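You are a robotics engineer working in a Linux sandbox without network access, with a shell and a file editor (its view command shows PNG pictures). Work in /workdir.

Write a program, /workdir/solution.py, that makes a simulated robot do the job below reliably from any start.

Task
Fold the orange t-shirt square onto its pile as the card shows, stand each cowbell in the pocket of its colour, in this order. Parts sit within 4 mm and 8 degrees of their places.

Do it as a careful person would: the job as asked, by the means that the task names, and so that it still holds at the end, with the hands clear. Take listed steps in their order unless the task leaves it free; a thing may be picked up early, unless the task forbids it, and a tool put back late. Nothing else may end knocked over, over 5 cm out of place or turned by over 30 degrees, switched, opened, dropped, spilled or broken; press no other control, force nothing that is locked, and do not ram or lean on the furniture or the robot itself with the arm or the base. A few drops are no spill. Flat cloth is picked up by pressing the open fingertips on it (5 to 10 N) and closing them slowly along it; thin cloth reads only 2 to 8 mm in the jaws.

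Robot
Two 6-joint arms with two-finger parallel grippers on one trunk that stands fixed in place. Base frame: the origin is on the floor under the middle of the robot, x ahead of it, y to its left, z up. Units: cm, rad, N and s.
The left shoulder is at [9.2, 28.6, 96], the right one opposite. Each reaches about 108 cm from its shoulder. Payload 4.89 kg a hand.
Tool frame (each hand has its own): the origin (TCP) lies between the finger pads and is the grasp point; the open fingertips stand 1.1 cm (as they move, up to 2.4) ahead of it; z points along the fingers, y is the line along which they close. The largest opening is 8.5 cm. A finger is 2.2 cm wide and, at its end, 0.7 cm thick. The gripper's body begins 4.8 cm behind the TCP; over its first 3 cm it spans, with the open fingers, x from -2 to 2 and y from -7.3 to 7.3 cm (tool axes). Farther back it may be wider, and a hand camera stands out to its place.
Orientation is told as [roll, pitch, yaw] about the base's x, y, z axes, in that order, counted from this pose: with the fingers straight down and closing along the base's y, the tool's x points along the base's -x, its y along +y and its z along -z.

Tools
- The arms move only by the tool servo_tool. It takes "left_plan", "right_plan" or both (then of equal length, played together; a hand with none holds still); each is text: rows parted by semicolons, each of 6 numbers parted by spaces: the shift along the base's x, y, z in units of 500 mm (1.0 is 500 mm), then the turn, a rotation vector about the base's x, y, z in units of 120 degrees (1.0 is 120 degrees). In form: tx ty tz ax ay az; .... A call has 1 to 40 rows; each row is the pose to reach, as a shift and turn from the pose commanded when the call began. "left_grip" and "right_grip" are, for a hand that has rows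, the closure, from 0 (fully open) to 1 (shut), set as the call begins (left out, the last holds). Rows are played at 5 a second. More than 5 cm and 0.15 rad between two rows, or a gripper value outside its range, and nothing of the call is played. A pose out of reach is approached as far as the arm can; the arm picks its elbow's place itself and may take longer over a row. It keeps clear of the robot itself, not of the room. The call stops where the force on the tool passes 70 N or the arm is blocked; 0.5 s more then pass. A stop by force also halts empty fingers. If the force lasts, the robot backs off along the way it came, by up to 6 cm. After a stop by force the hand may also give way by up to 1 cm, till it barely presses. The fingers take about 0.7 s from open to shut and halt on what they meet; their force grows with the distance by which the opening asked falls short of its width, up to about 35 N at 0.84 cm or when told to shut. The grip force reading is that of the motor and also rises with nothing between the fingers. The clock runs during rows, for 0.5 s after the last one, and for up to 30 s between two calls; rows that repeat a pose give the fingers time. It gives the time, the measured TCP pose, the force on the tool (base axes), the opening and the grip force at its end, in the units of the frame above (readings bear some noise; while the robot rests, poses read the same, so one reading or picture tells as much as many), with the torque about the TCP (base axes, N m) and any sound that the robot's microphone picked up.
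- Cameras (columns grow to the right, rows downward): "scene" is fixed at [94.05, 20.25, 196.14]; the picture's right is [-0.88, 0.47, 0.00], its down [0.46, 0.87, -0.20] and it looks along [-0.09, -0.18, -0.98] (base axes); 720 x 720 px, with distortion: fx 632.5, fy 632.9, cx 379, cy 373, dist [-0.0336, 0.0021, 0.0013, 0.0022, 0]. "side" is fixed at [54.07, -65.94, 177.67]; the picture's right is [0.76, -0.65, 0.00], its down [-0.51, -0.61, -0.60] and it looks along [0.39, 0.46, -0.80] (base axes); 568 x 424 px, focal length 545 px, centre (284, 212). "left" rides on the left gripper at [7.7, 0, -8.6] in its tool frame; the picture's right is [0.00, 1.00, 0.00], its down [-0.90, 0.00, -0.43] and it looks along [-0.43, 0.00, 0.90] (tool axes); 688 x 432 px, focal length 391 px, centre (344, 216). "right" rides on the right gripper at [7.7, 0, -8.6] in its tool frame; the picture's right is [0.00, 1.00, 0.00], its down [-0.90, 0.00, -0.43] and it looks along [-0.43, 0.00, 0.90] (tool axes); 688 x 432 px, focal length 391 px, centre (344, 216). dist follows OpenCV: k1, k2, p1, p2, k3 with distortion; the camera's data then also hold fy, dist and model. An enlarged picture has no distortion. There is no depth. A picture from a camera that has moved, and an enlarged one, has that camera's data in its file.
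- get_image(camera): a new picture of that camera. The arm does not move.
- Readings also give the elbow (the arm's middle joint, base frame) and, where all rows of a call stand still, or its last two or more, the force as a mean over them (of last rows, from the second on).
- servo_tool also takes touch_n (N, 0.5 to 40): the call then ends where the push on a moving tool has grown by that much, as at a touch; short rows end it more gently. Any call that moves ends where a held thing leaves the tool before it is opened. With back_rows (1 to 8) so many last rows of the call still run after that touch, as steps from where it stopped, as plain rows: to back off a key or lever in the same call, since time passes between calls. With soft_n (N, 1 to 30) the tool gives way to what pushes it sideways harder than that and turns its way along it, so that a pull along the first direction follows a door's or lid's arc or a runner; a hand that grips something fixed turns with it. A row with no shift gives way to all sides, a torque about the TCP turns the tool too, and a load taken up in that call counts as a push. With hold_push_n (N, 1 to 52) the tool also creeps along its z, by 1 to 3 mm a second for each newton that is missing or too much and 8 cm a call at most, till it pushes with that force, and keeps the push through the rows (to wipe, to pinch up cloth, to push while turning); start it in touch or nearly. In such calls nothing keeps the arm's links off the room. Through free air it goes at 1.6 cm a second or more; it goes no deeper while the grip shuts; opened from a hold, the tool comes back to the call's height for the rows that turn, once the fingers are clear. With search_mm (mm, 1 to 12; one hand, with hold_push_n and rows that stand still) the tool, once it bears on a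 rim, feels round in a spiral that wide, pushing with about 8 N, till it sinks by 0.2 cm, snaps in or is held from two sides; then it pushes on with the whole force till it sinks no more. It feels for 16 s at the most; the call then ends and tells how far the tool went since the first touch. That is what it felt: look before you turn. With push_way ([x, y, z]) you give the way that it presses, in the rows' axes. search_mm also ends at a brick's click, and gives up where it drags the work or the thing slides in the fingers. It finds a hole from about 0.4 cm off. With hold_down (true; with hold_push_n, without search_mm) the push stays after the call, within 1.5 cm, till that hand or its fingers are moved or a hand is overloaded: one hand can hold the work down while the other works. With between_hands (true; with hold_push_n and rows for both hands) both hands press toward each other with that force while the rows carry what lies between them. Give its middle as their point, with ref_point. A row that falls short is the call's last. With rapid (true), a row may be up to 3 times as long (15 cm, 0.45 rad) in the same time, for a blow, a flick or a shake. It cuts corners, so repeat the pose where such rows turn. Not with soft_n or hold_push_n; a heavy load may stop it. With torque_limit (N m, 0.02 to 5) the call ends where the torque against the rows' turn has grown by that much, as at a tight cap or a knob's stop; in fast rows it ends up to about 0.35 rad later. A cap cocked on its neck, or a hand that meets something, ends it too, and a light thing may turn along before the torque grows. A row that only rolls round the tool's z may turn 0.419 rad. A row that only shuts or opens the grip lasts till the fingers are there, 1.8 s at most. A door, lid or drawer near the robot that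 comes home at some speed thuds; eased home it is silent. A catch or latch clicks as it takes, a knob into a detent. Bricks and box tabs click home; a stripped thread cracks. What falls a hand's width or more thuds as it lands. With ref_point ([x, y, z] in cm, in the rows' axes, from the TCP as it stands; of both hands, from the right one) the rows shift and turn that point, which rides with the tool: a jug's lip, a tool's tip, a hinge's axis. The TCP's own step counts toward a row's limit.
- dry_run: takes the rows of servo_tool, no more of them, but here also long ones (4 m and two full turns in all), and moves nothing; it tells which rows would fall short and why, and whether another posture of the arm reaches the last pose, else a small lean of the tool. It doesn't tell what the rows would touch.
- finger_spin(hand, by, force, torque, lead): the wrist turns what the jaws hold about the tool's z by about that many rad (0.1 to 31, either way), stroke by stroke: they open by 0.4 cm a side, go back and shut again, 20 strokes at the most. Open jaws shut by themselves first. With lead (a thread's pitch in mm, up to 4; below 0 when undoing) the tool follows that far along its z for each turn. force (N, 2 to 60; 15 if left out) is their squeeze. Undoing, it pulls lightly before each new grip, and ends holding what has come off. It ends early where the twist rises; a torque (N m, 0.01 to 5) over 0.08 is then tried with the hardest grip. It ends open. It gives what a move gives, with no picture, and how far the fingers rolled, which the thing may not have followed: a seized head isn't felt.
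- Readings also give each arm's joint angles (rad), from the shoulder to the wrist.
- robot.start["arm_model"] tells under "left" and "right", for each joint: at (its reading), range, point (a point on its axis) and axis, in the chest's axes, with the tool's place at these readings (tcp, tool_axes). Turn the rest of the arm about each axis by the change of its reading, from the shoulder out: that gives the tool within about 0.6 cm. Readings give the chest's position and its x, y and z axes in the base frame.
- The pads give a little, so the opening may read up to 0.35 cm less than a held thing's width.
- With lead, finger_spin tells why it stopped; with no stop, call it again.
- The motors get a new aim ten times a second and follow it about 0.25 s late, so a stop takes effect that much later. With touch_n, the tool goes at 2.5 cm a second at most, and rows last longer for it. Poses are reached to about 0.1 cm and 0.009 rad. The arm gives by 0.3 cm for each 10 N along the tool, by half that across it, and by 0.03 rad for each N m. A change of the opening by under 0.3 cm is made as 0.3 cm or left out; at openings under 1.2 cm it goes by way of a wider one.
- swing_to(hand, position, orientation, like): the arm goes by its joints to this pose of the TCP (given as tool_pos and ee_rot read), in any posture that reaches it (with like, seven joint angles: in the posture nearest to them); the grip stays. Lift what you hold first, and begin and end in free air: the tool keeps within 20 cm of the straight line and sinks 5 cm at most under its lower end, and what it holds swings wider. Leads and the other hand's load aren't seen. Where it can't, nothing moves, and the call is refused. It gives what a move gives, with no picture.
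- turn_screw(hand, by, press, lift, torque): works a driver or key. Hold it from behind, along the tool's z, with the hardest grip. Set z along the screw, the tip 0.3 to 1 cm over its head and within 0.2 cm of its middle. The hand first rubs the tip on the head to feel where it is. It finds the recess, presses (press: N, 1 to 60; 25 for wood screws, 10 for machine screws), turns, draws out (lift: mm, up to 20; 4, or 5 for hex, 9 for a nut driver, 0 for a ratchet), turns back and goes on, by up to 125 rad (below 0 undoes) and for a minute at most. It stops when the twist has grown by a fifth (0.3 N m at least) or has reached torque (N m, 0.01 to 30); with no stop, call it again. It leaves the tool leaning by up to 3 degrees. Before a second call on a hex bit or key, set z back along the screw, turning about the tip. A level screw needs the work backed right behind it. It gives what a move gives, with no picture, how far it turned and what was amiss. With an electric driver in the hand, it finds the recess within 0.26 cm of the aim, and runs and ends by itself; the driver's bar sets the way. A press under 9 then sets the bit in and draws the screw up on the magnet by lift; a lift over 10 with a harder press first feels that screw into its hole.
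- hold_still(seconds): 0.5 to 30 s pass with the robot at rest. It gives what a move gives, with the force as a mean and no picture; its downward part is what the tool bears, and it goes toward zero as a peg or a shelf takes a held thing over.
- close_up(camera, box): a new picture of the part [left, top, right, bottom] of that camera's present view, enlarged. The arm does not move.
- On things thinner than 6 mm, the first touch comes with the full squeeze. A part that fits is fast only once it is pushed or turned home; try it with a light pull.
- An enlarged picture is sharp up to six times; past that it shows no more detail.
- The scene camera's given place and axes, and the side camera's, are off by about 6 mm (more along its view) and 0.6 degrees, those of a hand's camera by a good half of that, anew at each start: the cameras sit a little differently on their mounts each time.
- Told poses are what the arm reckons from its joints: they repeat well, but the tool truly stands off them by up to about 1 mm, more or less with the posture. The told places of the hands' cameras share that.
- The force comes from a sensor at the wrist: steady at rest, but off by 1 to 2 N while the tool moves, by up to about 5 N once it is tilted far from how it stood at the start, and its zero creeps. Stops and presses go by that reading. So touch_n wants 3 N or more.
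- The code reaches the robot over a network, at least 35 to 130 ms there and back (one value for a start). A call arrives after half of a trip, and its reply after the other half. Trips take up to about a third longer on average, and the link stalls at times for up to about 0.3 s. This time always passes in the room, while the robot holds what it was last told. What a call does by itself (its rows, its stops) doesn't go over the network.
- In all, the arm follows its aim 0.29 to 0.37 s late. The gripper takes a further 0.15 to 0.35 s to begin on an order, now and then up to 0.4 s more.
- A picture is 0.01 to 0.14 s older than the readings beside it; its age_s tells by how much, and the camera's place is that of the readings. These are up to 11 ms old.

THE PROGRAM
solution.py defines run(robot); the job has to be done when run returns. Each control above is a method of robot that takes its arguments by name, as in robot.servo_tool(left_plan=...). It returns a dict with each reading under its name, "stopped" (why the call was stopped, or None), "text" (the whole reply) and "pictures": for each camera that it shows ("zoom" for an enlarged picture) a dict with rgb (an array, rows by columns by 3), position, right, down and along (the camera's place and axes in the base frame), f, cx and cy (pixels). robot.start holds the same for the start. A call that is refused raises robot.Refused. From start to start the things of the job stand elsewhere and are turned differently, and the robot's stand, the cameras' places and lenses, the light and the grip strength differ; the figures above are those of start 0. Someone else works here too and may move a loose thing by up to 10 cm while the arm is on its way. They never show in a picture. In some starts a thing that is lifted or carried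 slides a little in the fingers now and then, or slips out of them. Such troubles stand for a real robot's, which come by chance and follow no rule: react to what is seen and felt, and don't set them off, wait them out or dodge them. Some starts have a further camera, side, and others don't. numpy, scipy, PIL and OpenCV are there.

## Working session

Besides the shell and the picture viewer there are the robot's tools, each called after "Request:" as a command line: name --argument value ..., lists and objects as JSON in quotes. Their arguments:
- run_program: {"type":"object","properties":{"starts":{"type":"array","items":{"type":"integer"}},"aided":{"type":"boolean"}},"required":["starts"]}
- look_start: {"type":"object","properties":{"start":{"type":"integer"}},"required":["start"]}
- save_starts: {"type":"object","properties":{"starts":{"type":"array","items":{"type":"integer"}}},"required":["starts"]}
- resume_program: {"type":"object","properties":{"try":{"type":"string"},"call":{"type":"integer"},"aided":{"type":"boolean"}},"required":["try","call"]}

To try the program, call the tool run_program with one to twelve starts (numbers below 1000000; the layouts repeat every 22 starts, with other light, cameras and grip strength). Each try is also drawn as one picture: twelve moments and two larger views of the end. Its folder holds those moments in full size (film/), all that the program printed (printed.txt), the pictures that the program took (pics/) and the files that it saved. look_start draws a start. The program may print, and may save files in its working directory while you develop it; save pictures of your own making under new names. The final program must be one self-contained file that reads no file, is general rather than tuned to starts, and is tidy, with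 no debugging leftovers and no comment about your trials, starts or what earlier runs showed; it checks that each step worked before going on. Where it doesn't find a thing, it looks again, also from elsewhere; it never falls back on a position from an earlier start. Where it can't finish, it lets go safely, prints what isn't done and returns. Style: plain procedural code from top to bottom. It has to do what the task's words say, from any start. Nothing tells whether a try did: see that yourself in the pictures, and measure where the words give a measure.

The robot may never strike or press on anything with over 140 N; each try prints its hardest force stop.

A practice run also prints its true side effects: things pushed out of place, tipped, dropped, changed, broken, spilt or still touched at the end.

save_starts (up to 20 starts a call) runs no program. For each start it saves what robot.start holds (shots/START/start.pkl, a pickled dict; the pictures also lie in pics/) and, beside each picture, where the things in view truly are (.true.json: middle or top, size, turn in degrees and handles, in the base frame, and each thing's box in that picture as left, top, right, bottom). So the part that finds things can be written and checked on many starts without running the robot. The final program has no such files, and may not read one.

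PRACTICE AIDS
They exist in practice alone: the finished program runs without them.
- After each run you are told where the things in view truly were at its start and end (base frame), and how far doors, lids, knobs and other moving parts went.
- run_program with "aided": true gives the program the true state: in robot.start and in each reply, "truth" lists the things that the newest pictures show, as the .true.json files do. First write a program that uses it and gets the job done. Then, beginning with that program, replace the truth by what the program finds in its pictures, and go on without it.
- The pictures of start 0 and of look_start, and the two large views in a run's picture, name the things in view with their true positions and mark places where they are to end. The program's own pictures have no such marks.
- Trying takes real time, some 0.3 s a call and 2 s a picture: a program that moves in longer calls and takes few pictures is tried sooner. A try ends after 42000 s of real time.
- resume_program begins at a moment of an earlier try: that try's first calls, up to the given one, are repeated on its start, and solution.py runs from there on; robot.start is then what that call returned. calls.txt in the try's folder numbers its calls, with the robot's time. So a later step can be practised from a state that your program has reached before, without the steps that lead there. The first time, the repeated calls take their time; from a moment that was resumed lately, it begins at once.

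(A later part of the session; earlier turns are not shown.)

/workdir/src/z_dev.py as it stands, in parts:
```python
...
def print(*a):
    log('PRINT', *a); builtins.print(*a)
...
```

Request:
run_program --starts '[1584,1585,1588,1589,1591,1592,1593,1602,1604,1587,1597,1601]' --aided true

```text
start 1584: the program ran to its end; ended at 755 s after 383 calls; force stops 0; side effects: none; picture: runs/016_start1584/film.png
truly, at the start (base frame, cm): orange t-shirt middle [86.2, -13.4, 77.5], its own corners (two of the hem, then the upper outer ends) [[81.6, -12.5, 74.3], [85.3, -14.4, 74.1], [88.3, -21.7, 74.1], [87.4, -3.0, 74.1]], the middle of its top edge [91.7, -13.6, 74.7], 21% lying open; prize board middle [76.4, 27.4, 75.2], turned 11.0 degrees; gold cowbell middle [78.5, 2.0, 76.9], turned -111.0 degrees; silver cowbell middle [86.3, 19.4, 76.9], turned 32.0 degrees; red cowbell middle [66.8, 16.7, 76.9], turned 55.0 degrees; green cowbell middle [65.8, 28.1, 76.9], turned 83.0 degrees; blue cowbell middle [88.4, 45.0, 76.9], turned 5.0 degrees; folded orange t-shirt middle [83.1, -49.9, 77.1], turned -76.0 degrees
truly, at the end (base frame, cm): orange t-shirt middle [82.3, -51.9, 79.0], its own corners (two of the hem, then the upper outer ends) [[81.9, -37.0, 74.5], [85.2, -37.2, 76.2], [80.6, -58.6, 79.4], [85.1, -48.4, 81.2]], the middle of its top edge [92.3, -61.8, 75.7], 27% lying open; prize board middle [76.1, 27.3, 75.2], turned 11.0 degrees; gold cowbell middle [78.1, 16.6, 78.7], turned -169.0 degrees; silver cowbell middle [77.1, 21.9, 78.7], turned 12.0 degrees; red cowbell middle [76.0, 27.2, 78.7], turned 11.0 degrees; green cowbell middle [74.9, 32.6, 78.7], turned 10.0 degrees; blue cowbell middle [74.0, 37.9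, 78.7], turned 12.0 degrees; folded orange t-shirt middle [83.2, -50.2, 77.1], turned -76.0 degrees; folded orange t-shirt middle [84.2, -48.9, 75.0], turned -79.0 degrees
Not done well: the shirt stands out over its pile by 6.2 cm.

start 1585: the program ran to its end; ended at 470 s after 211 calls; force stops 0; side effects: none; picture: runs/016_start1585/film.png
truly, at the start (base frame, cm): orange t-shirt middle [76.8, -19.7, 77.5], its own corners (two of the hem, then the upper outer ends) [[72.2, -20.4, 74.3], [76.3, -20.9, 74.1], [81.6, -26.7, 74.1], [74.4, -9.5, 74.1]], the middle of its top edge [82.1, -18.0, 74.7], 20% lying open; prize board middle [69.3, 16.9, 75.2], turned 0.0 degrees; gold cowbell middle [61.1, 23.3, 76.9], turned -48.0 degrees; silver cowbell middle [67.9, 35.4, 76.9], turned -117.0 degrees; red cowbell middle [84.9, 13.6, 76.9], turned 25.0 degrees; green cowbell middle [59.8, 11.1, 76.9], turned 170.0 degrees; blue cowbell middle [61.1, -0.1, 76.9], turned -68.0 degrees
truly, at the end (base frame, cm): orange t-shirt middle [67.6, -51.0, 79.5], its own corners (two of the hem, then the upper outer ends) [[79.6, -48.7, 78.6], [78.1, -54.8, 79.2], [62.2, -54.6, 79.3], [70.0, -44.9, 80.7]], the middle of its top edge [78.3, -53.1, 79.6], 25% lying open; prize board middle [69.5, 17.2, 75.2], turned 0.0 degrees; gold cowbell middle [69.6, 6.4, 78.7], turned 180.0 degrees; silver cowbell middle [69.5, 11.9, 78.7], turned 180.0 degrees; red cowbell middle [69.5, 17.2, 78.7], turned 0.0 degrees; green cowbell middle [69.5, 22.6, 78.7], turned -180.0 degrees; blue cowbell middle [69.5, 28.0, 78.7], turned 0.0 degrees; folded orange t-shirt middle [69.7, -53.7, 77.1], turned -91.0 degrees; folded orange t-shirt middle [70.7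, -52.6, 75.0], turned -97.0 degrees

start 1588: the program ran to its end; ended at 145 s after 56 calls; force stops 0; side effects: none; picture: runs/016_start1588/film.png
truly, at the start (base frame, cm): orange t-shirt middle [82.3, -18.1, 77.5], its own corners (two of the hem, then the upper outer ends) [[78.4, -20.5, 74.3], [82.4, -19.5, 74.1], [89.4, -22.9, 74.1], [76.4, -9.6, 74.1]], the middle of its top edge [86.6, -14.7, 74.7], 21% lying open; prize board middle [83.5, 23.5, 75.2], turned 0.0 degrees; gold cowbell middle [73.2, 18.9, 76.9], turned -58.0 degrees; silver cowbell middle [74.5, 33.5, 76.9], turned -32.0 degrees; red cowbell middle [75.6, 27.6, 76.9], turned 168.0 degrees; green cowbell middle [97.4, 10.7, 76.9], turned -42.0 degrees; blue cowbell middle [80.5, -4.9, 76.9], turned -82.0 degrees
truly, at the end (base frame, cm): orange t-shirt middle [89.7, -12.4, 74.8], its own corners (two of the hem, then the upper outer ends) [[73.6, 1.9, 74.2], [75.5, -29.0, 75.1], [93.2, -31.5, 74.3], [89.6, 10.3, 74.5]], the middle of its top edge [101.8, -10.2, 74.2], 62% lying open; prize board middle [83.0, 29.1, 75.2], turned 0.0 degrees; gold cowbell middle [73.2, 18.9, 76.9], turned -58.0 degrees; silver cowbell middle [74.5, 33.5, 76.9], turned -32.0 degrees; red cowbell middle [75.6, 27.6, 76.9], turned 168.0 degrees; green cowbell middle [94.0, 18.5, 76.9], turned -45.0 degrees; blue cowbell middle [92.2, 26.1, 76.9], turned -83.0 degrees

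start 1589: the program ran to its end; ended at 460 s after 204 calls; force stops 0; side effects: none; picture: runs/016_start1589/film.png
truly, at the start (base frame, cm): orange t-shirt middle [74.5, -2.8, 77.5], its own corners (two of the hem, then the upper outer ends) [[69.9, -3.0, 74.3], [73.9, -4.0, 74.1], [78.4, -10.4, 74.1], [73.4, 7.6, 74.1]], the middle of its top edge [79.9, -1.9, 74.7], 21% lying open; prize board middle [63.3, 40.1, 75.2], turned 1.0 degrees; gold cowbell middle [55.4, 44.8, 76.9], turned 109.0 degrees; silver cowbell middle [75.2, 27.4, 76.9], turned 22.0 degrees; red cowbell middle [69.7, 12.4, 76.9], turned -128.0 degrees; green cowbell middle [56.0, 36.6, 76.9], turned 35.0 degrees; blue cowbell middle [82.1, 30.9, 76.9], turned -131.0 degrees
truly, at the end (base frame, cm): orange t-shirt middle [64.7, -33.2, 78.6], its own corners (two of the hem, then the upper outer ends) [[74.2, -28.8, 78.2], [77.1, -35.3, 79.3], [60.0, -33.7, 80.1], [66.3, -28.5, 75.8]], the middle of its top edge [74.6, -30.2, 78.4], 22% lying open; prize board middle [63.4, 40.0, 75.2], turned 1.0 degrees; gold cowbell middle [63.6, 29.2, 78.7], turned -179.0 degrees; silver cowbell middle [63.4, 34.6, 78.7], turned 1.0 degrees; red cowbell middle [63.3, 40.0, 78.7], turned -179.0 degrees; green cowbell middle [63.2, 45.5, 78.7], turned 1.0 degrees; blue cowbell middle [63.2, 50.8, 78.7], turned -179.0 degrees; folded orange t-shirt middle [68.7, -42.9, 77.1], turned -75.0 degrees; folded orange t-shirt middle [69.1, -39.1, 75.0], turned -87.0 degrees
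Not done well: the shirt stands out over its pile by 5.3 cm.

start 1591: the program ran to its end; ended at 651 s after 278 calls; force stops 0; side effects: none; picture: runs/016_start1591/film.png
truly, at the start (base frame, cm): orange t-shirt middle [74.1, -12.5, 77.5], its own corners (two of the hem, then the upper outer ends) [[69.7, -13.7, 74.3], [73.8, -13.8, 74.1], [79.7, -19.0, 74.1], [70.7, -2.6, 74.1]], the middle of its top edge [79.2, -10.3, 74.6], 21% lying open; prize board middle [70.2, 25.1, 75.2], turned -1.0 degrees; gold cowbell middle [92.6, 25.6, 76.9], turned 35.0 degrees; silver cowbell middle [83.5, 22.9, 76.9], turned -51.0 degrees; red cowbell middle [78.3, 9.7, 76.9], turned 32.0 degrees; green cowbell middle [61.3, 38.2, 76.9], turned -125.0 degrees; blue cowbell middle [66.1, -1.4, 76.9], turned -119.0 degrees; folded orange t-shirt middle [75.6, -47.4, 77.1], turned -112.0 degrees; folded orange t-shirt middle [76.6, -47.0, 75.0], turned -114.0 degrees
truly, at the end (base frame, cm): orange t-shirt middle [74.6, -45.1, 79.5], its own corners (two of the hem, then the upper outer ends) [[86.7, -48.7, 78.3], [83.3, -52.2, 79.2], [72.9, -39.3, 78.9], [76.1, -41.8, 81.2]], the middle of its top edge [84.7, -49.7, 79.6], 24% lying open; prize board middle [69.8, 32.8, 75.1], turned 0.0 degrees; gold cowbell middle [92.6, 25.6, 76.9], turned 35.0 degrees; silver cowbell middle [83.5, 22.9, 76.9], turned -51.0 degrees; red cowbell middle [80.9, 32.5, 76.9], turned 30.0 degrees; green cowbell middle [61.3, 38.2, 76.9], turned -125.0 degrees; blue cowbell middle [86.9, 29.5, 76.9], turned -122.0 degrees; folded orange t-shirt middle [75.2, -49.6, 77.1], turned -107.0 degrees; folded orange t-shirt middle [76.4, -47.9, 75.0], turned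 -113.0 degrees

start 1592: the program ran to its end; ended at 468 s after 203 calls; force stops 0; side effects: none; picture: runs/016_start1592/film.png
truly, at the start (base frame, cm): orange t-shirt middle [64.6, -19.6, 77.5], its own corners (two of the hem, then the upper outer ends) [[60.1, -20.9, 74.3], [64.3, -20.9, 74.1], [70.2, -26.0, 74.1], [61.0, -9.8, 74.1]], the middle of its top edge [69.6, -17.4, 74.6], 21% lying open; prize board middle [83.6, 5.0, 75.2], turned 177.0 degrees; gold cowbell middle [63.2, 13.1, 76.9], turned 7.0 degrees; silver cowbell middle [66.1, 29.5, 76.9], turned -151.0 degrees; red cowbell middle [66.7, 6.0, 76.9], turned -137.0 degrees; green cowbell middle [59.1, 25.0, 76.9], turned 136.0 degrees; blue cowbell middle [65.5, 35.7, 76.9], turned 121.0 degrees
truly, at the end (base frame, cm): orange t-shirt middle [68.9, -49.9, 78.7], its own corners (two of the hem, then the upper outer ends) [[81.6, -41.6, 75.0], [79.6, -42.7, 78.7], [64.8, -54.1, 79.9], [70.2, -47.5, 78.6]], the middle of its top edge [74.4, -59.4, 78.4], 32% lying open; prize board middle [83.7, 5.1, 75.2], turned 177.0 degrees; gold cowbell middle [84.2, 15.9, 78.7], turned -3.0 degrees; silver cowbell middle [83.9, 10.5, 78.7], turned 177.0 degrees; red cowbell middle [83.8, 5.1, 78.7], turned -4.0 degrees; green cowbell middle [83.3, -0.3, 78.7], turned 177.0 degrees; blue cowbell middle [83.0, -5.6, 78.7], turned -3.0 degrees; folded orange t-shirt middle [71.9, -50.5, 77.1], turned -119.0 degrees; folded orange t-shirt middle [72.8, -50.1, 75.0], turned -122.0 degrees
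Not done well: the shirt stands out over its pile by 5.6 cm.

start 1593: the program ran to its end; ended at 203 s after 80 calls; force stops 0; side effects: none; picture: runs/016_start1593/film.png
truly, at the start (base frame, cm): orange t-shirt middle [82.2, -15.9, 77.5], its own corners (two of the hem, then the upper outer ends) [[77.6, -16.1, 74.3], [81.6, -17.1, 74.1], [86.2, -23.5, 74.1], [81.0, -5.6, 74.1]], the middle of its top edge [87.6, -14.9, 74.7], 20% lying open; prize board middle [84.5, 27.4, 75.2], turned -176.0 degrees; gold cowbell middle [79.2, 2.2, 76.9], turned 13.0 degrees; silver cowbell middle [75.0, 25.0, 76.9], turned -101.0 degrees; red cowbell middle [77.1, 8.5, 76.9], turned 116.0 degrees; green cowbell middle [88.9, -3.0, 76.9], turned -125.0 degrees; blue cowbell middle [95.0, 13.7, 76.9], turned -66.0 degrees
truly, at the end (base frame, cm): orange t-shirt middle [89.6, -12.4, 74.8], its own corners (two of the hem, then the upper outer ends) [[73.5, 1.9, 74.2], [75.1, -28.8, 75.2], [93.2, -32.2, 75.7], [91.2, 11.1, 74.6]], the middle of its top edge [101.8, -10.0, 74.2], 62% lying open; prize board middle [84.7, 30.5, 75.2], turned -176.0 degrees; gold cowbell middle [73.3, 34.0, 76.9], turned 13.0 degrees; silver cowbell middle [75.0, 25.0, 76.9], turned -101.0 degrees; red cowbell middle [71.7, 19.0, 76.9], turned 116.0 degrees; green cowbell middle [77.8, 18.9, 76.9], turned -127.0 degrees; blue cowbell middle [95.8, 18.9, 76.9], turned -69.0 degrees

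start 1602: the program ran to its end; ended at 454 s after 202 calls; force stops 0; side effects: none; picture: runs/016_start1602/film.png
truly, at the start (base frame, cm): orange t-shirt middle [79.4, -34.3, 77.5], its own corners (two of the hem, then the upper outer ends) [[75.3, -36.5, 74.3], [79.4, -35.7, 74.1], [86.3, -39.4, 74.1], [73.9, -25.5, 74.1]], the middle of its top edge [83.9, -31.1, 74.7], 20% lying open; prize board middle [91.6, 15.1, 75.2], turned 157.0 degrees; gold cowbell middle [78.0, 26.4, 76.9], turned 43.0 degrees; silver cowbell middle [70.0, 27.3, 76.9], turned -1.0 degrees; red cowbell middle [77.8, -8.1, 76.9], turned -170.0 degrees; green cowbell middle [76.0, 2.3, 76.9], turned -67.0 degrees; blue cowbell middle [64.5, 14.4, 76.9], turned 78.0 degrees
truly, at the end (base frame, cm): orange t-shirt middle [73.5, -60.6, 78.5], its own corners (two of the hem, then the upper outer ends) [[80.5, -46.7, 76.5], [78.2, -50.4, 79.3], [71.3, -68.8, 78.7], [78.4, -54.6, 79.6]], the middle of its top edge [81.2, -68.7, 77.4], 35% lying open; prize board middle [91.7, 15.2, 75.2], turned 157.0 degrees; gold cowbell middle [96.0, 25.1, 78.7], turned -24.0 degrees; silver cowbell middle [93.8, 20.3, 78.7], turned -24.0 degrees; red cowbell middle [91.7, 15.2, 78.7], turned -23.0 degrees; green cowbell middle [89.5, 10.3, 78.7], turned -23.0 degrees; blue cowbell middle [87.5, 5.3, 78.7], turned 157.0 degrees; folded orange t-shirt middle [75.4, -59.1, 77.1], turned -87.0 degrees; folded orange t-shirt middle [76.5, -58.5, 75.0], turned -90.0 degrees
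Not done well: the shirt stands out over its pile by 6.7 cm.

start 1604: the program ran to its end; ended at 552 s after 236 calls; force stops 0; side effects: none; picture: runs/016_start1604/film.png
truly, at the start (base frame, cm): orange t-shirt middle [82.1, -24.1, 77.5], its own corners (two of the hem, then the upper outer ends) [[77.5, -23.3, 74.3], [81.3, -25.1, 74.1], [84.5, -32.2, 74.1], [83.0, -13.6, 74.1]], the middle of its top edge [87.6, -24.1, 74.6], 21% lying open; prize board middle [78.8, 17.3, 75.2], turned 1.0 degrees; gold cowbell middle [67.8, 18.3, 76.9], turned -176.0 degrees; silver cowbell middle [81.0, -7.8, 76.9], turned 159.0 degrees; red cowbell middle [91.0, 23.7, 76.9], turned 80.0 degrees; green cowbell middle [69.4, 30.0, 76.9], turned -70.0 degrees; blue cowbell middle [71.2, -0.1, 76.9], turned -5.0 degrees
truly, at the end (base frame, cm): orange t-shirt middle [80.7, -50.8, 78.8], its own corners (two of the hem, then the upper outer ends) [[86.4, -38.7, 75.6], [89.7, -38.8, 77.3], [76.3, -58.4, 79.6], [82.9, -44.4, 79.0]], the middle of its top edge [89.6, -59.7, 78.5], 33% lying open; prize board middle [78.9, 17.1, 75.2], turned 1.0 degrees; gold cowbell middle [79.0, 6.3, 78.7], turned -180.0 degrees; silver cowbell middle [79.1, 11.8, 78.7], turned 1.0 degrees; red cowbell middle [78.9, 17.1, 78.7], turned 1.0 degrees; green cowbell middle [78.9, 22.6, 78.7], turned 1.0 degrees; blue cowbell middle [78.8, 27.9, 78.7], turned -178.0 degrees; folded orange t-shirt middle [82.9, -51.0, 77.1], turned -93.0 degrees; folded orange t-shirt middle [83.9, -51.0, 75.0], turned -96.0 degrees
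Not done well: the shirt stands out over its pile by 6.0 cm.

start 1587: the program ran to its end; ended at 997 s after 454 calls; force stops 0; side effects: none; picture: runs/016_start1587/film.png
truly, at the start (base frame, cm): orange t-shirt middle [91.6, -12.9, 77.5], its own corners (two of the hem, then the upper outer ends) [[88.0, -15.8, 74.3], [91.8, -14.2, 74.1], [99.2, -16.6, 74.1], [84.4, -5.3, 74.1]], the middle of its top edge [95.3, -8.9, 74.6], 21% lying open; prize board middle [63.4, 14.3, 75.2], turned 58.0 degrees; gold cowbell middle [57.7, 5.3, 76.9], turned -94.0 degrees; silver cowbell middle [52.7, 9.4, 76.9], turned 0.0 degrees; red cowbell middle [75.4, -0.1, 76.9], turned -14.0 degrees; green cowbell middle [50.5, 27.1, 76.9], turned -87.0 degrees; blue cowbell middle [63.0, -7.8, 76.9], turned 117.0 degrees
truly, at the end (base frame, cm): orange t-shirt middle [107.3, -40.5, 79.3], its own corners (two of the hem, then the upper outer ends) [[112.2, -28.1, 78.0], [117.9, -35.6, 79.4], [106.8, -42.7, 79.9], [103.9, -45.1, 79.1]], the middle of its top edge [114.8, -33.3, 78.8], 26% lying open; prize board middle [63.4, 14.2, 75.2], turned 57.0 degrees; gold cowbell middle [72.1, 8.6, 79.0], turned -122.0 degrees; silver cowbell middle [67.9, 11.3, 78.7], turned -122.0 degrees; red cowbell middle [63.4, 14.2, 78.7], turned -123.0 degrees; green cowbell middle [58.8, 17.0, 78.7], turned -123.0 degrees; blue cowbell middle [54.2, 19.9, 78.7], turned -123.0 degrees
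Not done well: the shirt stands out over its pile by 3.6 cm.

start 1597: the program ran to its end; ended at 297 s after 112 calls; force stops 0; side effects: none; picture: runs/016_start1597/film.png
truly, at the start (base frame, cm): orange t-shirt middle [87.7, -16.1, 77.5], its own corners (two of the hem, then the upper outer ends) [[84.4, -19.3, 74.3], [88.0, -17.4, 74.1], [95.7, -19.2, 74.1], [80.0, -9.0, 74.1]], the middle of its top edge [91.2, -11.8, 74.7], 21% lying open; prize board middle [48.7, 16.9, 75.2], turned 140.0 degrees; gold cowbell middle [65.8, -3.4, 76.9], turned -101.0 degrees; silver cowbell middle [37.3, 20.0, 76.9], turned 57.0 degrees; red cowbell middle [62.8, 16.5, 76.9], turned -99.0 degrees; green cowbell middle [46.7, 0.4, 76.9], turned 129.0 degrees; blue cowbell middle [73.6, -1.2, 76.9], turned -50.0 degrees
truly, at the end (base frame, cm): orange t-shirt middle [60.3, -3.9, 75.1], its own corners (two of the hem, then the upper outer ends) [[87.4, -7.1, 75.1], [69.7, -8.9, 74.8], [48.2, 0.4, 74.9], [54.4, -5.1, 75.1]], the middle of its top edge [48.3, 9.5, 74.3], 50% lying open; prize board middle [51.8, 29.4, 75.2], turned 140.0 degrees; gold cowbell middle [79.7, 18.2, 76.9], turned -101.0 degrees; silver cowbell middle [37.3, 20.0, 76.9], turned 57.0 degrees; red cowbell middle [72.3, 25.6, 76.9], turned -93.0 degrees; green cowbell middle [65.8, 31.9, 76.9], turned 131.0 degrees; blue cowbell middle [86.0, 11.9, 76.9], turned -52.0 degrees

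start 1601: the program ran to its end; ended at 302 s after 118 calls; force stops 0; side effects: none; picture: runs/016_start1601/film.png
truly, at the start (base frame, cm): orange t-shirt middle [90.0, -23.0, 77.5], its own corners (two of the hem, then the upper outer ends) [[88.4, -27.4, 74.3], [90.9, -24.0, 74.1], [98.5, -22.3, 74.1], [80.0, -20.1, 74.1]], the middle of its top edge [91.2, -17.6, 74.7], 20% lying open; prize board middle [52.9, 13.9, 75.2], turned 46.0 degrees; gold cowbell middle [66.7, -5.9, 76.9], turned -97.0 degrees; silver cowbell middle [61.0, 23.2, 76.9], turned -155.0 degrees; red cowbell middle [58.8, -5.5, 76.9], turned 153.0 degrees; green cowbell middle [75.8, 5.5, 76.9], turned -53.0 degrees; blue cowbell middle [47.0, 8.2, 76.9], turned 43.0 degrees
truly, at the end (base frame, cm): orange t-shirt middle [69.3, 0.6, 75.0], its own corners (two of the hem, then the upper outer ends) [[96.3, -2.9, 74.5], [75.8, -1.1, 74.6], [56.5, 5.7, 75.0], [71.8, -1.2, 76.3]], the middle of its top edge [54.9, 11.4, 76.0], 49% lying open; prize board middle [72.6, 33.9, 75.2], turned 46.0 degrees; gold cowbell middle [87.8, 17.4, 76.9], turned -95.0 degrees; silver cowbell middle [78.0, 39.6, 76.9], turned -155.0 degrees; red cowbell middle [88.6, 27.0, 76.9], turned 150.0 degrees; green cowbell middle [84.4, 20.6, 76.9], turned -51.0 degrees; blue cowbell middle [37.9, 13.7, 76.9], turned 43.0 degrees
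```

```bash
cd /workdir; for d in runs/016_start*; do echo "=== $d"; grep -E 'PINCH|STOP.*(held|block)|\[.*(reach|body)|Trouble:|Error|OVERHANG|WORKPLACE|REFUSED|SHIRT|NUDGE|DRAW|TURN|SLIDEP' $d/log.txt | sed -e 's/<wrapped//g; s/<fold_shirt//g; s/<put_on_pile//' | cut -c1-170 | sed -e "s/pile0.*//; s/{'shoulder.*//"; done | head -230
```

```text
=== runs/016_start1584
WORKPLACE -58.49 1.0 2.6 pile [20.49, -98.29] 14.04 [10.83, 9.46] 
PINCH spread_shirt True l [23.0, -52.8, 0.1] lean 15 w0.53 r [27.3, -71.9, 0.2] lean 15 w0.27
SHIRT lay_face_down x 6.17 35.17 y -23.83 22.5 area 916.03 rect [20.87, -0.8] 2.05 [14.34, 23.25] TRUE None
PINCH lay_face_down True l [8.1, -47.3, 0.0] lean 33 w0.32 r [27.1, -44.0, -0.0] lean 12 w0.32
SHIRT fold_far_side x 1.5 31.0 y -22.67 20.83 area 1037.87 rect [16.26, -0.46] 3.3 [14.38, 21.72] TRUE None
PINCH fold_far_side True l [25.4, -39.0, 0.0] lean 0 w0.23 r [30.1, -66.2, -0.0] lean 0 w0.23
SHIRT fold_in_half x 2.17 20.0 y -22.33 21.5 area 686.82 rect [10.98, -0.5] 2.63 [8.58, 21.71] TRUE None
PINCH fold_in_half True l [5.6, -78.6, 0.1] lean 39 w0.32 r [18.4, -77.9, 0.1] lean 7 w0.36
SHIRT folded_shirt x 0.67 19.67 y -59.82 -37.99 area 362.0 rect [10.09, -48.89] 0.74 [9.56, 10.82] TRUE None
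SLIDEPILE [20.55, -98.55] [20.55, -98.55] 14.04 [10.77, 9.1] 
TURN [10.09, -48.89] 90.74 [10.82, 9.56] -> [14.09, -72.89] 14.25
SHIRT folded_shirt x 2.09 26.59 y -84.06 -62.56 area 360.78 rect [13.99, -73.35] 17.24 [11.04, 8.96] TRUE None
PINCH draw_onto_pile True r [16.1, -80.3, 0.6] lean 0 w0.61
DRAW [13.99, -73.35] 17.24 [11.04, 8.96] True
OVERHANG [-0.16, 8.87, -0.22, -0.12] 
PINCH nudge True r [20.3, -97.6, 4.7] lean 0 w0.71
NUDGE 284.35 8.37
OVERHANG [-0.16, 8.49, -0.23, 4.11] 
PINCH nudge True r [20.4, -98.0, 4.7] lean 0 w0.44
NUDGE 284.35 7.99
OVERHANG [-0.16, 5.58, -0.23, 6.23] 
=== runs/016_start1585
WORKPLACE -52.55 1.0 2.6 pile [16.34, -90.96] -6.34 [10.82, 9.28] 
PINCH spread_shirt True l [19.7, -50.5, 0.1] lean 15 w0.52 r [30.5, -67.0, 0.2] lean 15 w0.23
SHIRT lay_face_down x 4.33 35.5 y -22.17 22.67 area 982.0 rect [19.97, 0.28] -0.52 [15.57, 22.41] TRUE None
PINCH lay_face_down True l [6.4, -38.2, 0.0] lean 33 w0.33 r [28.2, -37.9, -0.0] lean 12 w0.56
SHIRT fold_far_side x 2.17 31.0 y -23.17 21.67 area 1044.99 rect [16.32, -0.49] 3.01 [14.2, 22.66] TRUE None
PINCH fold_far_side True l [25.1, -33.3, 0.0] lean 0 w0.23 r [30.0, -61.7, -0.0] lean 0 w0.23
SHIRT fold_in_half x 2.67 20.67 y -23.0 21.83 area 737.06 rect [11.56, -0.57] -0.63 [8.92, 22.38] TRUE None
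PINCH fold_in_half True l [5.0, -73.5, 0.1] lean 39 w0.23 r [17.7, -74.1, 0.1] lean 7 w0.20
SHIRT folded_shirt x 2.67 21.67 y -54.05 -32.38 area 381.47 rect [12.17, -43.22] 0.0 [9.5, 10.83] TRUE None
SLIDEPILE [16.22, -91.01] [16.22, -91.01] -5.44 [10.7, 9.11] 
TURN [12.17, -43.22] 90.0 [10.83, 9.5] -> [18.17, -59.22] -1.13
SHIRT folded_shirt x 7.5 29.17 y -67.88 -49.38 area 377.38 rect [18.33, -58.63] 0.0 [10.83, 9.25] TRUE None
PINCH draw_onto_pile True r [18.3, -66.2, 0.6] lean 0 w0.72
DRAW [18.33, -58.63] 0.0 [10.83, 9.25] True
OVERHANG [0.16, 0.68, 0.63, 1.35] 
=== runs/016_start1587
WORKPLACE -35.46 -1.0 1.8 pile [15.35, -97.5] -6.34 [10.82, 9.41] 
PINCH spread_shirt True l [21.5, -53.8, 0.1] lean 15 w0.44 r [27.4, -72.5, 0.2] lean 27 w0.29
SHIRT lay_face_down x 6.5 34.83 y -22.33 23.67 area 888.74 rect [20.75, 0.73] -1.93 [13.93, 23.02] TRUE None
PINCH lay_face_down True r [9.6, -53.6, 0.0] lean 33 w0.25 l [28.9, -53.4, -0.0] lean 30 w0.44
SHIRT fold_far_side x 0.83 33.33 y -22.67 21.5 area 1076.64 rect [17.08, -0.58] 0.0 [16.25, 22.08] TRUE None
PINCH fold_far_side True r [24.8, -54.7, 0.0] lean 0 w0.25 l [32.4, -26.5, -0.0] lean 0 w0.29
SHIRT fold_in_half x 0.83 19.33 y -22.17 21.83 area 707.97 rect [9.85, -0.01] -2.62 [8.79, 21.89] TRUE None
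PINCH fold_in_half True r [2.7, -17.0, 0.1] lean 39 w0.25 l [15.2, -14.7, 0.1] lean 7 w0.29
SHIRT folded_shirt x 1.83 20.83 y -56.46 -34.63 area 386.14 rect [11.33, -45.54] 0.0 [9.5, 10.92] TRUE None
SLIDEPILE [14.55, -72.09] [14.65, -73.49] -9.46 [10.72, 10.37] 
TURN [11.33, -45.54] -90.0 [10.92, 9.5] -> [19.33, -45.54] -9.56
SHIRT folded_shirt x 7.83 31.33 y -56.21 -35.71 area 382.94 rect [19.42, -45.55] -8.2 [11.08, 9.33] TRUE None
PINCH draw_onto_pile True r [18.3, -53.1, 0.6] lean 0 w0.55
DRAW [19.42, -45.55] -8.2 [11.08, 9.33] True
OVERHANG [1.35, -0.92, -0.3, 2.5] 
PINCH nudge False r [15.7, -66.9, 4.7] lean 0 w3.00
NUDGE 440.54 2.0
OVERHANG [1.12, -0.39, -0.36, 3.09] 
PINCH nudge False r [15.6, -67.5, 4.7] lean 0 w2.96
NUDGE 440.54 2.59
OVERHANG [0.76, -0.3, -0.33, 3.58] 
SLIDEPILE [15.08, -97.31] [14.68, -94.01] 0.0 [11.2, 10.9] 
211 carry_bell<seat_bells t=483.2 real=4640 STOP stopped in row 7 (left hand): the held thing left   | l [38.7, -34.6, 10.7] F[-0.1, 1.1, 0.3] w0.00 g18
271 carry_bell<seat_bells t=605.9 real=4997 STOP stopped in row 12 (left hand): the held thing left ['heard: thud'] | l [33.1, -17.4, 10.9] F[-0.8, 0.1, 0.4] w0.00 g23
342 carry_bell<set_aside<seat_bells t=771.5 real=5424 STOP stopped in row 4 (left hand): the held thing left   | l [32.9, -22.5, 5.0] F[1.5, -1.9, -0.8] w0.80 g2
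376 carry_bell<set_aside<seat_bells t=847.6 real=5655 STOP stopped in row 19 (left hand): the held thing left  | l [32.6, -22.1, 8.3] F[2.0, -2.6, -1.2] w0.00 g24
386 carry_bell<set_aside<seat_bells t=871.9 real=5729 STOP stopped in row 28 (left hand): the held thing left  | l [32.5, -22.0, 4.6] F[-0.6, 1.8, 3.0] w0.00 g25
<run_path>.Trouble: not in their pockets: gold
=== runs/016_start1588
WORKPLACE -54.17 1.0 1.8 pile [21.17, -102.0] 0.0 [10.83, 9.33] 
PINCH spread_shirt True l [8.1, -55.5, 0.1] lean 15 w0.40 r [23.8, -67.2, 0.2] lean 15 w0.27
SHIRT lay_face_down x 6.0 34.83 y -23.67 22.33 area 901.69 rect [20.51, -0.84] 2.53 [14.13, 23.12] TRUE None
050 travel<pinch<lay_face_down t=124.6 real=825  ['left hand out of reach, approached as far as the arm can: row 18 (row 18: the arm would meet the other arm; short by 2.
051 travel<pinch<lay_face_down t=131.9 real=841  ['left hand out of reach, approached as far as the arm can: row 33 (row 33: the arm would meet the other arm; short by 1.
<run_path>.Trouble: an arm cannot get to where it is needed
=== runs/016_start1589
WORKPLACE -57.38 1.0 2.6 pile [13.65, -96.22] 8.13 [10.8, 9.4] 
PINCH spread_shirt True l [18.8, -52.8, 0.1] lean 15 w0.43 r [26.7, -70.7, 0.2] lean 15 w0.27
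SHIRT lay_face_down x 5.5 35.33 y -23.67 22.67 area 920.74 rect [20.6, -0.69] 3.01 [14.5, 23.29] TRUE None
PINCH lay_face_down True l [7.3, -46.3, 0.0] lean 33 w0.32 r [26.3, -42.3, -0.0] lean 12 w0.41
SHIRT fold_far_side x 1.67 32.17 y -23.17 20.83 area 1043.9 rect [16.81, -1.02] 2.94 [15.06, 21.69] TRUE None
PINCH fold_far_side True l [24.9, -38.1, 0.0] lean 0 w0.24 r [31.5, -64.7, -0.0] lean 0 w0.24
SHIRT fold_in_half x 1.83 20.33 y -22.67 21.0 area 717.79 rect [11.08, -0.83] 0.0 [9.25, 21.83] TRUE None
PINCH fold_in_half True l [16.8, -78.0, 0.1] lean 7 w0.32 r [4.2, -77.6, 0.1] lean 39 w0.35
SHIRT folded_shirt x 1.67 22.0 y -59.05 -37.05 area 393.74 rect [11.56, -48.39] 3.58 [10.12, 10.88] TRUE None
SLIDEPILE [13.69, -96.41] [13.69, -96.41] 8.13 [10.68, 9.05] 
TURN [11.56, -48.39] 93.58 [10.88, 10.12] -> [15.56, -70.39] -18.24
SHIRT folded_shirt x 2.56 28.22 y -81.56 -57.73 area 385.29 rect [15.83, -70.34] -21.25 [11.08, 9.67] TRUE None
PINCH draw_onto_pile True r [12.9, -77.8, 0.6] lean 0 w0.51
DRAW [15.83, -70.34] -21.25 [11.08, 9.67] True
OVERHANG [1.06, 1.05, 0.71, 3.79] 
PINCH nudge True r [13.1, -92.4, 4.7] lean 0 w1.19
NUDGE 458.33 3.29
OVERHANG [0.43, 0.94, 1.09, 5.34] 
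PINCH nudge True r [13.4, -93.9, 4.7] lean 0 w0.43
NUDGE 458.33 4.84
OVERHANG [0.43, 3.14, 0.89, 5.31] 
=== runs/016_start1591
WORKPLACE -50.26 1.0 2.6 pile [18.41, -90.85] -22.25 [10.78, 9.19] 
PINCH spread_shirt True l [12.0, -48.4, 0.1] lean 15 w0.40 r [24.3, -63.9, 0.2] lean 15 w0.29
SHIRT lay_face_down x 6.17 34.33 y -23.17 22.33 area 885.71 rect [20.35, -0.62] 3.01 [13.77, 22.89] TRUE None
PINCH lay_face_down True l [7.9, -38.9, 0.0] lean 33 w0.29 r [27.3, -37.3, -0.0] lean 12 w0.48
SHIRT fold_far_side x 0.67 34.5 y -23.17 21.17 area 1066.33 rect [16.5, 0.21] 7.51 [16.49, 22.55] TRUE None
PINCH fold_far_side True l [25.1, -32.0, 0.0] lean 0 w0.33 r [33.8, -59.9, -0.0] lean 0 w0.29
SHIRT fold_in_half x 1.67 19.0 y -22.83 21.33 area 651.75 rect [9.79, -0.95] -3.27 [8.45, 22.17] TRUE None
PINCH fold_in_half True l [5.4, -71.7, 0.1] lean 39 w0.20 r [15.1, -71.2, 0.1] lean 12 w0.33
SHIRT folded_shirt x 1.0 19.5 y -51.93 -29.43 area 356.75 rect [10.33, -40.84] -1.91 [9.14, 11.33] TRUE None
SLIDEPILE [18.42, -91.03] [18.42, -91.03] -21.8 [10.73, 9.12] 
TURN [10.33, -40.84] 88.09 [11.33, 9.14] -> [22.33, -56.84] 10.64
SHIRT folded_shirt x 10.16 34.83 y -67.0 -46.67 area 379.78 rect [22.56, -56.58] 10.75 [11.3, 9.33] TRUE None
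PINCH draw_onto_pile True r [24.0, -64.1, 0.6] lean 0 w0.56
DRAW [22.56, -56.58] 10.75 [11.3, 9.33] True
OVERHANG [0.74, 0.95, 0.15, 2.1] 
262 slide_board<arrange<put_board_back t=618.6 real=4465 STOP stopped in row 6 (left hand): the held thing left   | l [12.6, -15.1, -0.0] F[-0.3, -0.2, 1.4] w6.60 g25
<run_path>.Trouble: the board and the cowbells don't get to their places
=== runs/016_start1592
WORKPLACE -47.99 1.0 2.6 pile [18.45, -89.33] -29.74 [10.85, 9.16] 
PINCH spread_shirt True l [6.8, -50.7, 0.1] lean 15 w0.45 r [19.1, -66.1, 0.2] lean 15 w0.29
SHIRT lay_face_down x 5.83 35.33 y -23.17 23.0 area 924.26 rect [20.71, -0.31] 3.14 [14.38, 23.22] TRUE None
PINCH lay_face_down True l [7.6, -36.4, 0.0] lean 33 w0.24 r [27.0, -33.5, -0.0] lean 12 w0.48
SHIRT fold_far_side x 1.83 30.33 y -23.17 20.83 area 1030.32 rect [15.94, -0.57] 3.27 [13.92, 22.11] TRUE None
PINCH fold_far_side True l [26.1, -30.3, 0.0] lean 0 w0.24 r [29.4, -57.7, -0.0] lean 0 w0.32
SHIRT fold_in_half x 2.33 20.67 y -23.0 21.33 area 734.0 rect [11.43, -0.74] 0.88 [9.15, 22.19] TRUE None
PINCH fold_in_half True l [4.9, -68.8, 0.1] lean 39 w0.19 r [18.6, -67.9, 0.1] lean 11 w0.29
SHIRT folded_shirt x 1.83 21.17 y -50.16 -27.99 area 382.31 rect [11.32, -38.82] 3.18 [9.49, 11.27] TRUE None
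SLIDEPILE [18.4, -89.26] [18.4, -89.26] -29.58 [10.71, 9.1] 
TURN [11.32, -38.82] 93.18 [11.27, 9.49] -> [25.32, -54.82] 8.43
SHIRT folded_shirt x 13.16 36.32 y -64.82 -44.99 area 386.15 rect [25.17, -54.67] 6.2 [11.3, 9.51] TRUE None
PINCH draw_onto_pile True r [26.0, -62.4, 0.6] lean 0 w0.45
DRAW [25.17, -54.67] 6.2 [11.3, 9.51] True
OVERHANG [-0.25, 13.25, 3.38, 0.11] 
PINCH nudge True r [21.1, -84.6, 4.7] lean 0 w0.48
NUDGE 239.93 12.75
OVERHANG [-0.25, 4.42, 2.13, 5.6] 
PINCH nudge True r [19.6, -87.2, 4.7] lean 0 w0.48
NUDGE 419.93 5.1
OVERHANG [-0.25, 4.4, 2.36, 5.63] 
=== runs/016_start1593
WORKPLACE -54.16 1.0 1.8 pile [19.26, -100.73] 19.18 [10.79, 9.55] 
PINCH spread_shirt True l [11.7, -51.0, 0.1] lean 15 w0.44 r [20.0, -68.6, 0.2] lean 15 w0.28
SHIRT lay_face_down x 5.83 35.5 y -23.5 22.67 area 928.99 rect [20.77, -0.65] 2.99 [14.5, 23.2] TRUE None
074 travel<pinch<lay_face_down t=182.0 real=989  ['left hand out of reach, approached as far as the arm can: row 18 (row 18: the arm would meet the other arm; short by 1.
075 travel<pinch<lay_face_down t=189.6 real=1011  ['left hand out of reach, approached as far as the arm can: row 34 (row 34: the arm would meet the other arm; short by 1
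<run_path>.Trouble: an arm cannot get to where it is needed
=== runs/016_start1597
WORKPLACE -40.8 -1.0 1.8 pile [21.76, -90.45] 19.8 [10.81, 9.55] 
PINCH spread_shirt False l [20.6, -57.9, 0.1] lean 15 w3.00 r [27.9, -76.0, 0.2] lean 21 w3.00
PINCH spread_shirt True l [19.5, -58.1, 0.1] lean 15 w0.48 r [26.8, -75.6, 0.2] lean 11 w0.24
SHIRT lay_face_down x 7.83 33.0 y -22.17 24.0 area 834.75 rect [20.45, 1.01] -1.41 [12.46, 23.15] TRUE None
PINCH lay_face_down True r [10.6, -58.1, 0.0] lean 33 w0.20 l [28.8, -59.3, -0.0] lean 18 w0.40
SHIRT fold_far_side x 0.67 34.17 y -21.67 19.67 area 859.1 rect [11.81, -2.13] 30.96 [18.06, 18.68] TRUE None
PINCH fold_far_side True r [19.7, -59.2, 0.0] lean 0 w0.24 l [33.2, -36.5, -0.0] lean 0 w0.24
SHIRT fold_in_half x 0.17 28.0 y -21.0 20.67 area 717.46 rect [13.38, 0.37] -14.5 [10.62, 22.08] TRUE None
<run_path>.Trouble: the shirt has not come to lie in a strip
111 travel<look t=287.8 real=2840  ['left hand out of reach, approached as far as the arm can: row 9 (row 9: the arm would meet the other arm; short by 3.5 cm and 0.07 ra
112 travel<look t=296.7 real=2866  ['left hand out of reach, approached as far as the arm can: row 40 (row 40: the arm would meet the other arm; short by 2.7 cm and 0.035
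<run_path>.Trouble: the shirt has not come to lie in a strip
<run_path>.Trouble: an arm cannot get to where it is needed
=== runs/016_start1601
WORKPLACE -35.51 -1.0 1.8 pile [16.43, -93.64] -4.4 [10.9, 9.32] 
PINCH spread_shirt True l [8.2, -61.5, 0.1] lean 27 w0.39 r [22.7, -75.0, 0.2] lean 19 w0.21
SHIRT lay_face_down x 3.33 36.33 y -22.67 21.67 area 1042.06 rect [19.82, -0.55] 0.9 [16.44, 22.16] TRUE None
PINCH lay_face_down True r [5.2, -48.7, 0.0] lean 33 w0.23 l [29.1, -52.1, -0.0] lean 18 w0.57
SHIRT fold_far_side x 0.83 34.17 y -24.17 20.67 area 921.64 rect [12.52, -4.06] 29.29 [17.37, 19.66] TRUE None
PINCH fold_far_side True r [19.5, -55.4, 0.0] lean 0 w0.21 l [33.2, -28.3, -0.0] lean 0 w0.23
SHIRT fold_in_half x 3.83 32.83 y -17.83 23.5 area 676.14 rect [17.71, 2.83] -30.39 [9.73, 22.41] TRUE None
<run_path>.Trouble: the shirt has not come to lie in a strip
=== runs/016_start1602
WORKPLACE -51.07 1.0 2.6 pile [17.75, -92.82] 2.49 [10.79, 9.3] 
PINCH spread_shirt True l [15.6, -61.6, 0.1] lean 15 w0.44 r [31.0, -73.6, 0.2] lean 15 w0.32
SHIRT lay_face_down x 6.0 35.5 y -24.0 22.83 area 925.1 rect [20.85, -0.75] 2.45 [14.48, 23.52] TRUE None
PINCH lay_face_down True l [7.8, -40.1, 0.0] lean 33 w0.32 r [26.0, -35.3, -0.0] lean 12 w0.60
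SHIRT fold_far_side x 2.17 32.67 y -22.5 21.0 area 1053.79 rect [17.32, -0.3] 2.29 [15.11, 21.84] TRUE None
PINCH fold_far_side True l [26.2, -32.0, 0.0] lean 0 w0.24 r [31.7, -57.7, -0.0] lean 0 w0.36
SHIRT fold_in_half x 2.5 21.0 y -22.17 21.17 area 725.18 rect [11.61, -0.52] 0.69 [9.26, 21.61] TRUE None
PINCH fold_in_half True l [5.0, -70.7, 0.1] lean 39 w0.36 r [18.4, -71.0, 0.1] lean 11 w0.28
SHIRT folded_shirt x 1.67 22.0 y -52.57 -30.73 area 384.71 rect [11.99, -41.43] -2.9 [10.02, 11.03] TRUE None
SLIDEPILE [17.79, -93.0] [17.79, -93.0] 3.47 [10.73, 9.06] 
TURN [11.99, -41.43] 87.1 [11.03, 10.02] -> [15.99, -53.43] 1.55
SHIRT folded_shirt x 4.99 27.33 y -62.59 -42.93 area 381.5 rect [16.0, -52.93] 2.29 [11.09, 9.74] TRUE None
PINCH draw_onto_pile True r [16.3, -61.0, 0.6] lean 0 w0.76
DRAW [16.0, -52.93] 2.29 [11.09, 9.74] True
OVERHANG [-0.17, 14.96, 1.51, 0.91] 
PINCH nudge True r [17.3, -85.9, 4.7] lean 0 w0.64
NUDGE 273.81 14.46
OVERHANG [0.7, 5.49, -0.19, 6.71] 
PINCH nudge True r [17.7, -91.9, 4.7] lean 0 w0.72
NUDGE 453.81 6.21
OVERHANG [0.73, 5.5, 1.27, 6.66] 
=== runs/016_start1604
WORKPLACE -51.84 1.0 2.6 pile [19.41, -89.5] -2.49 [10.78, 9.19] 
PINCH spread_shirt True l [18.3, -53.6, 0.1] lean 15 w0.51 r [23.2, -72.5, 0.2] lean 15 w0.29
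SHIRT lay_face_down x 6.0 35.5 y -23.67 22.67 area 924.33 rect [20.81, -0.63] 2.1 [14.52, 23.26] TRUE None
PINCH lay_face_down True l [7.7, -40.5, 0.0] lean 33 w0.35 r [27.1, -37.3, -0.0] lean 12 w0.61
SHIRT fold_far_side x 1.83 31.67 y -23.33 20.83 area 1059.18 rect [16.7, -1.18] 1.59 [14.85, 21.89] TRUE None
PINCH fold_far_side True l [25.6, -32.5, 0.0] lean 0 w0.24 r [30.7, -57.8, -0.0] lean 0 w0.24
SHIRT fold_in_half x 2.17 19.67 y -23.0 21.33 area 707.38 rect [10.85, -0.84] 0.31 [8.73, 22.14] TRUE None
PINCH fold_in_half True l [4.5, -72.3, 0.1] lean 39 w0.40 r [16.9, -72.8, 0.1] lean 7 w0.24
SHIRT folded_shirt x 2.17 21.33 y -53.68 -31.84 area 373.64 rect [11.75, -42.76] 0.0 [9.58, 10.92] TRUE None
SLIDEPILE [19.52, -89.61] [19.52, -89.61] -2.49 [10.72, 9.02] 
TURN [11.75, -42.76] 90.0 [10.92, 9.58] -> [17.75, -48.76] 8.51
SHIRT folded_shirt x 6.42 29.92 y -58.26 -37.93 area 366.75 rect [17.87, -48.5] 10.1 [11.06, 9.38] TRUE None
PINCH draw_onto_pile True r [19.2, -56.1, 0.6] lean 0 w0.83
DRAW [17.87, -48.5] 10.1 [11.06, 9.38] True
OVERHANG [0.0, 13.39, 2.68, 0.41] 
PINCH nudge True r [19.8, -84.0, 4.7] lean 0 w0.64
NUDGE 267.06 12.89
OVERHANG [0.91, 4.0, 1.62, 5.95] 
PINCH nudge True r [19.6, -87.7, 4.7] lean 0 w0.83
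NUDGE 447.06 5.45
OVERHANG [0.1, 4.37, 1.89, 5.98] 
191 carry_bell<seat_bells t=448.8 real=4622 STOP stopped in row 5 (left hand): the held thing left   | l [6.4, -13.8, 9.4] F[-0.7, 0.3, -0.2] w0.00 g18
```

```bash
cd /workdir && python3 rows.py '016*' 3.2 && python3 -c "
import cv2; im=cv2.imread('tmp/a.jpg'); print(im.shape)"
```

```text
(2076, 2768, 3)
```

```bash
cd /workdir && python3 -c "
import cv2; im=cv2.imread('tmp/a.jpg'); cv2.imwrite('tmp/b.jpg',im[:1038,:1900]); cv2.imwrite('tmp/c.jpg',im[1038:,:1900])"
```

```text
(no output)
```

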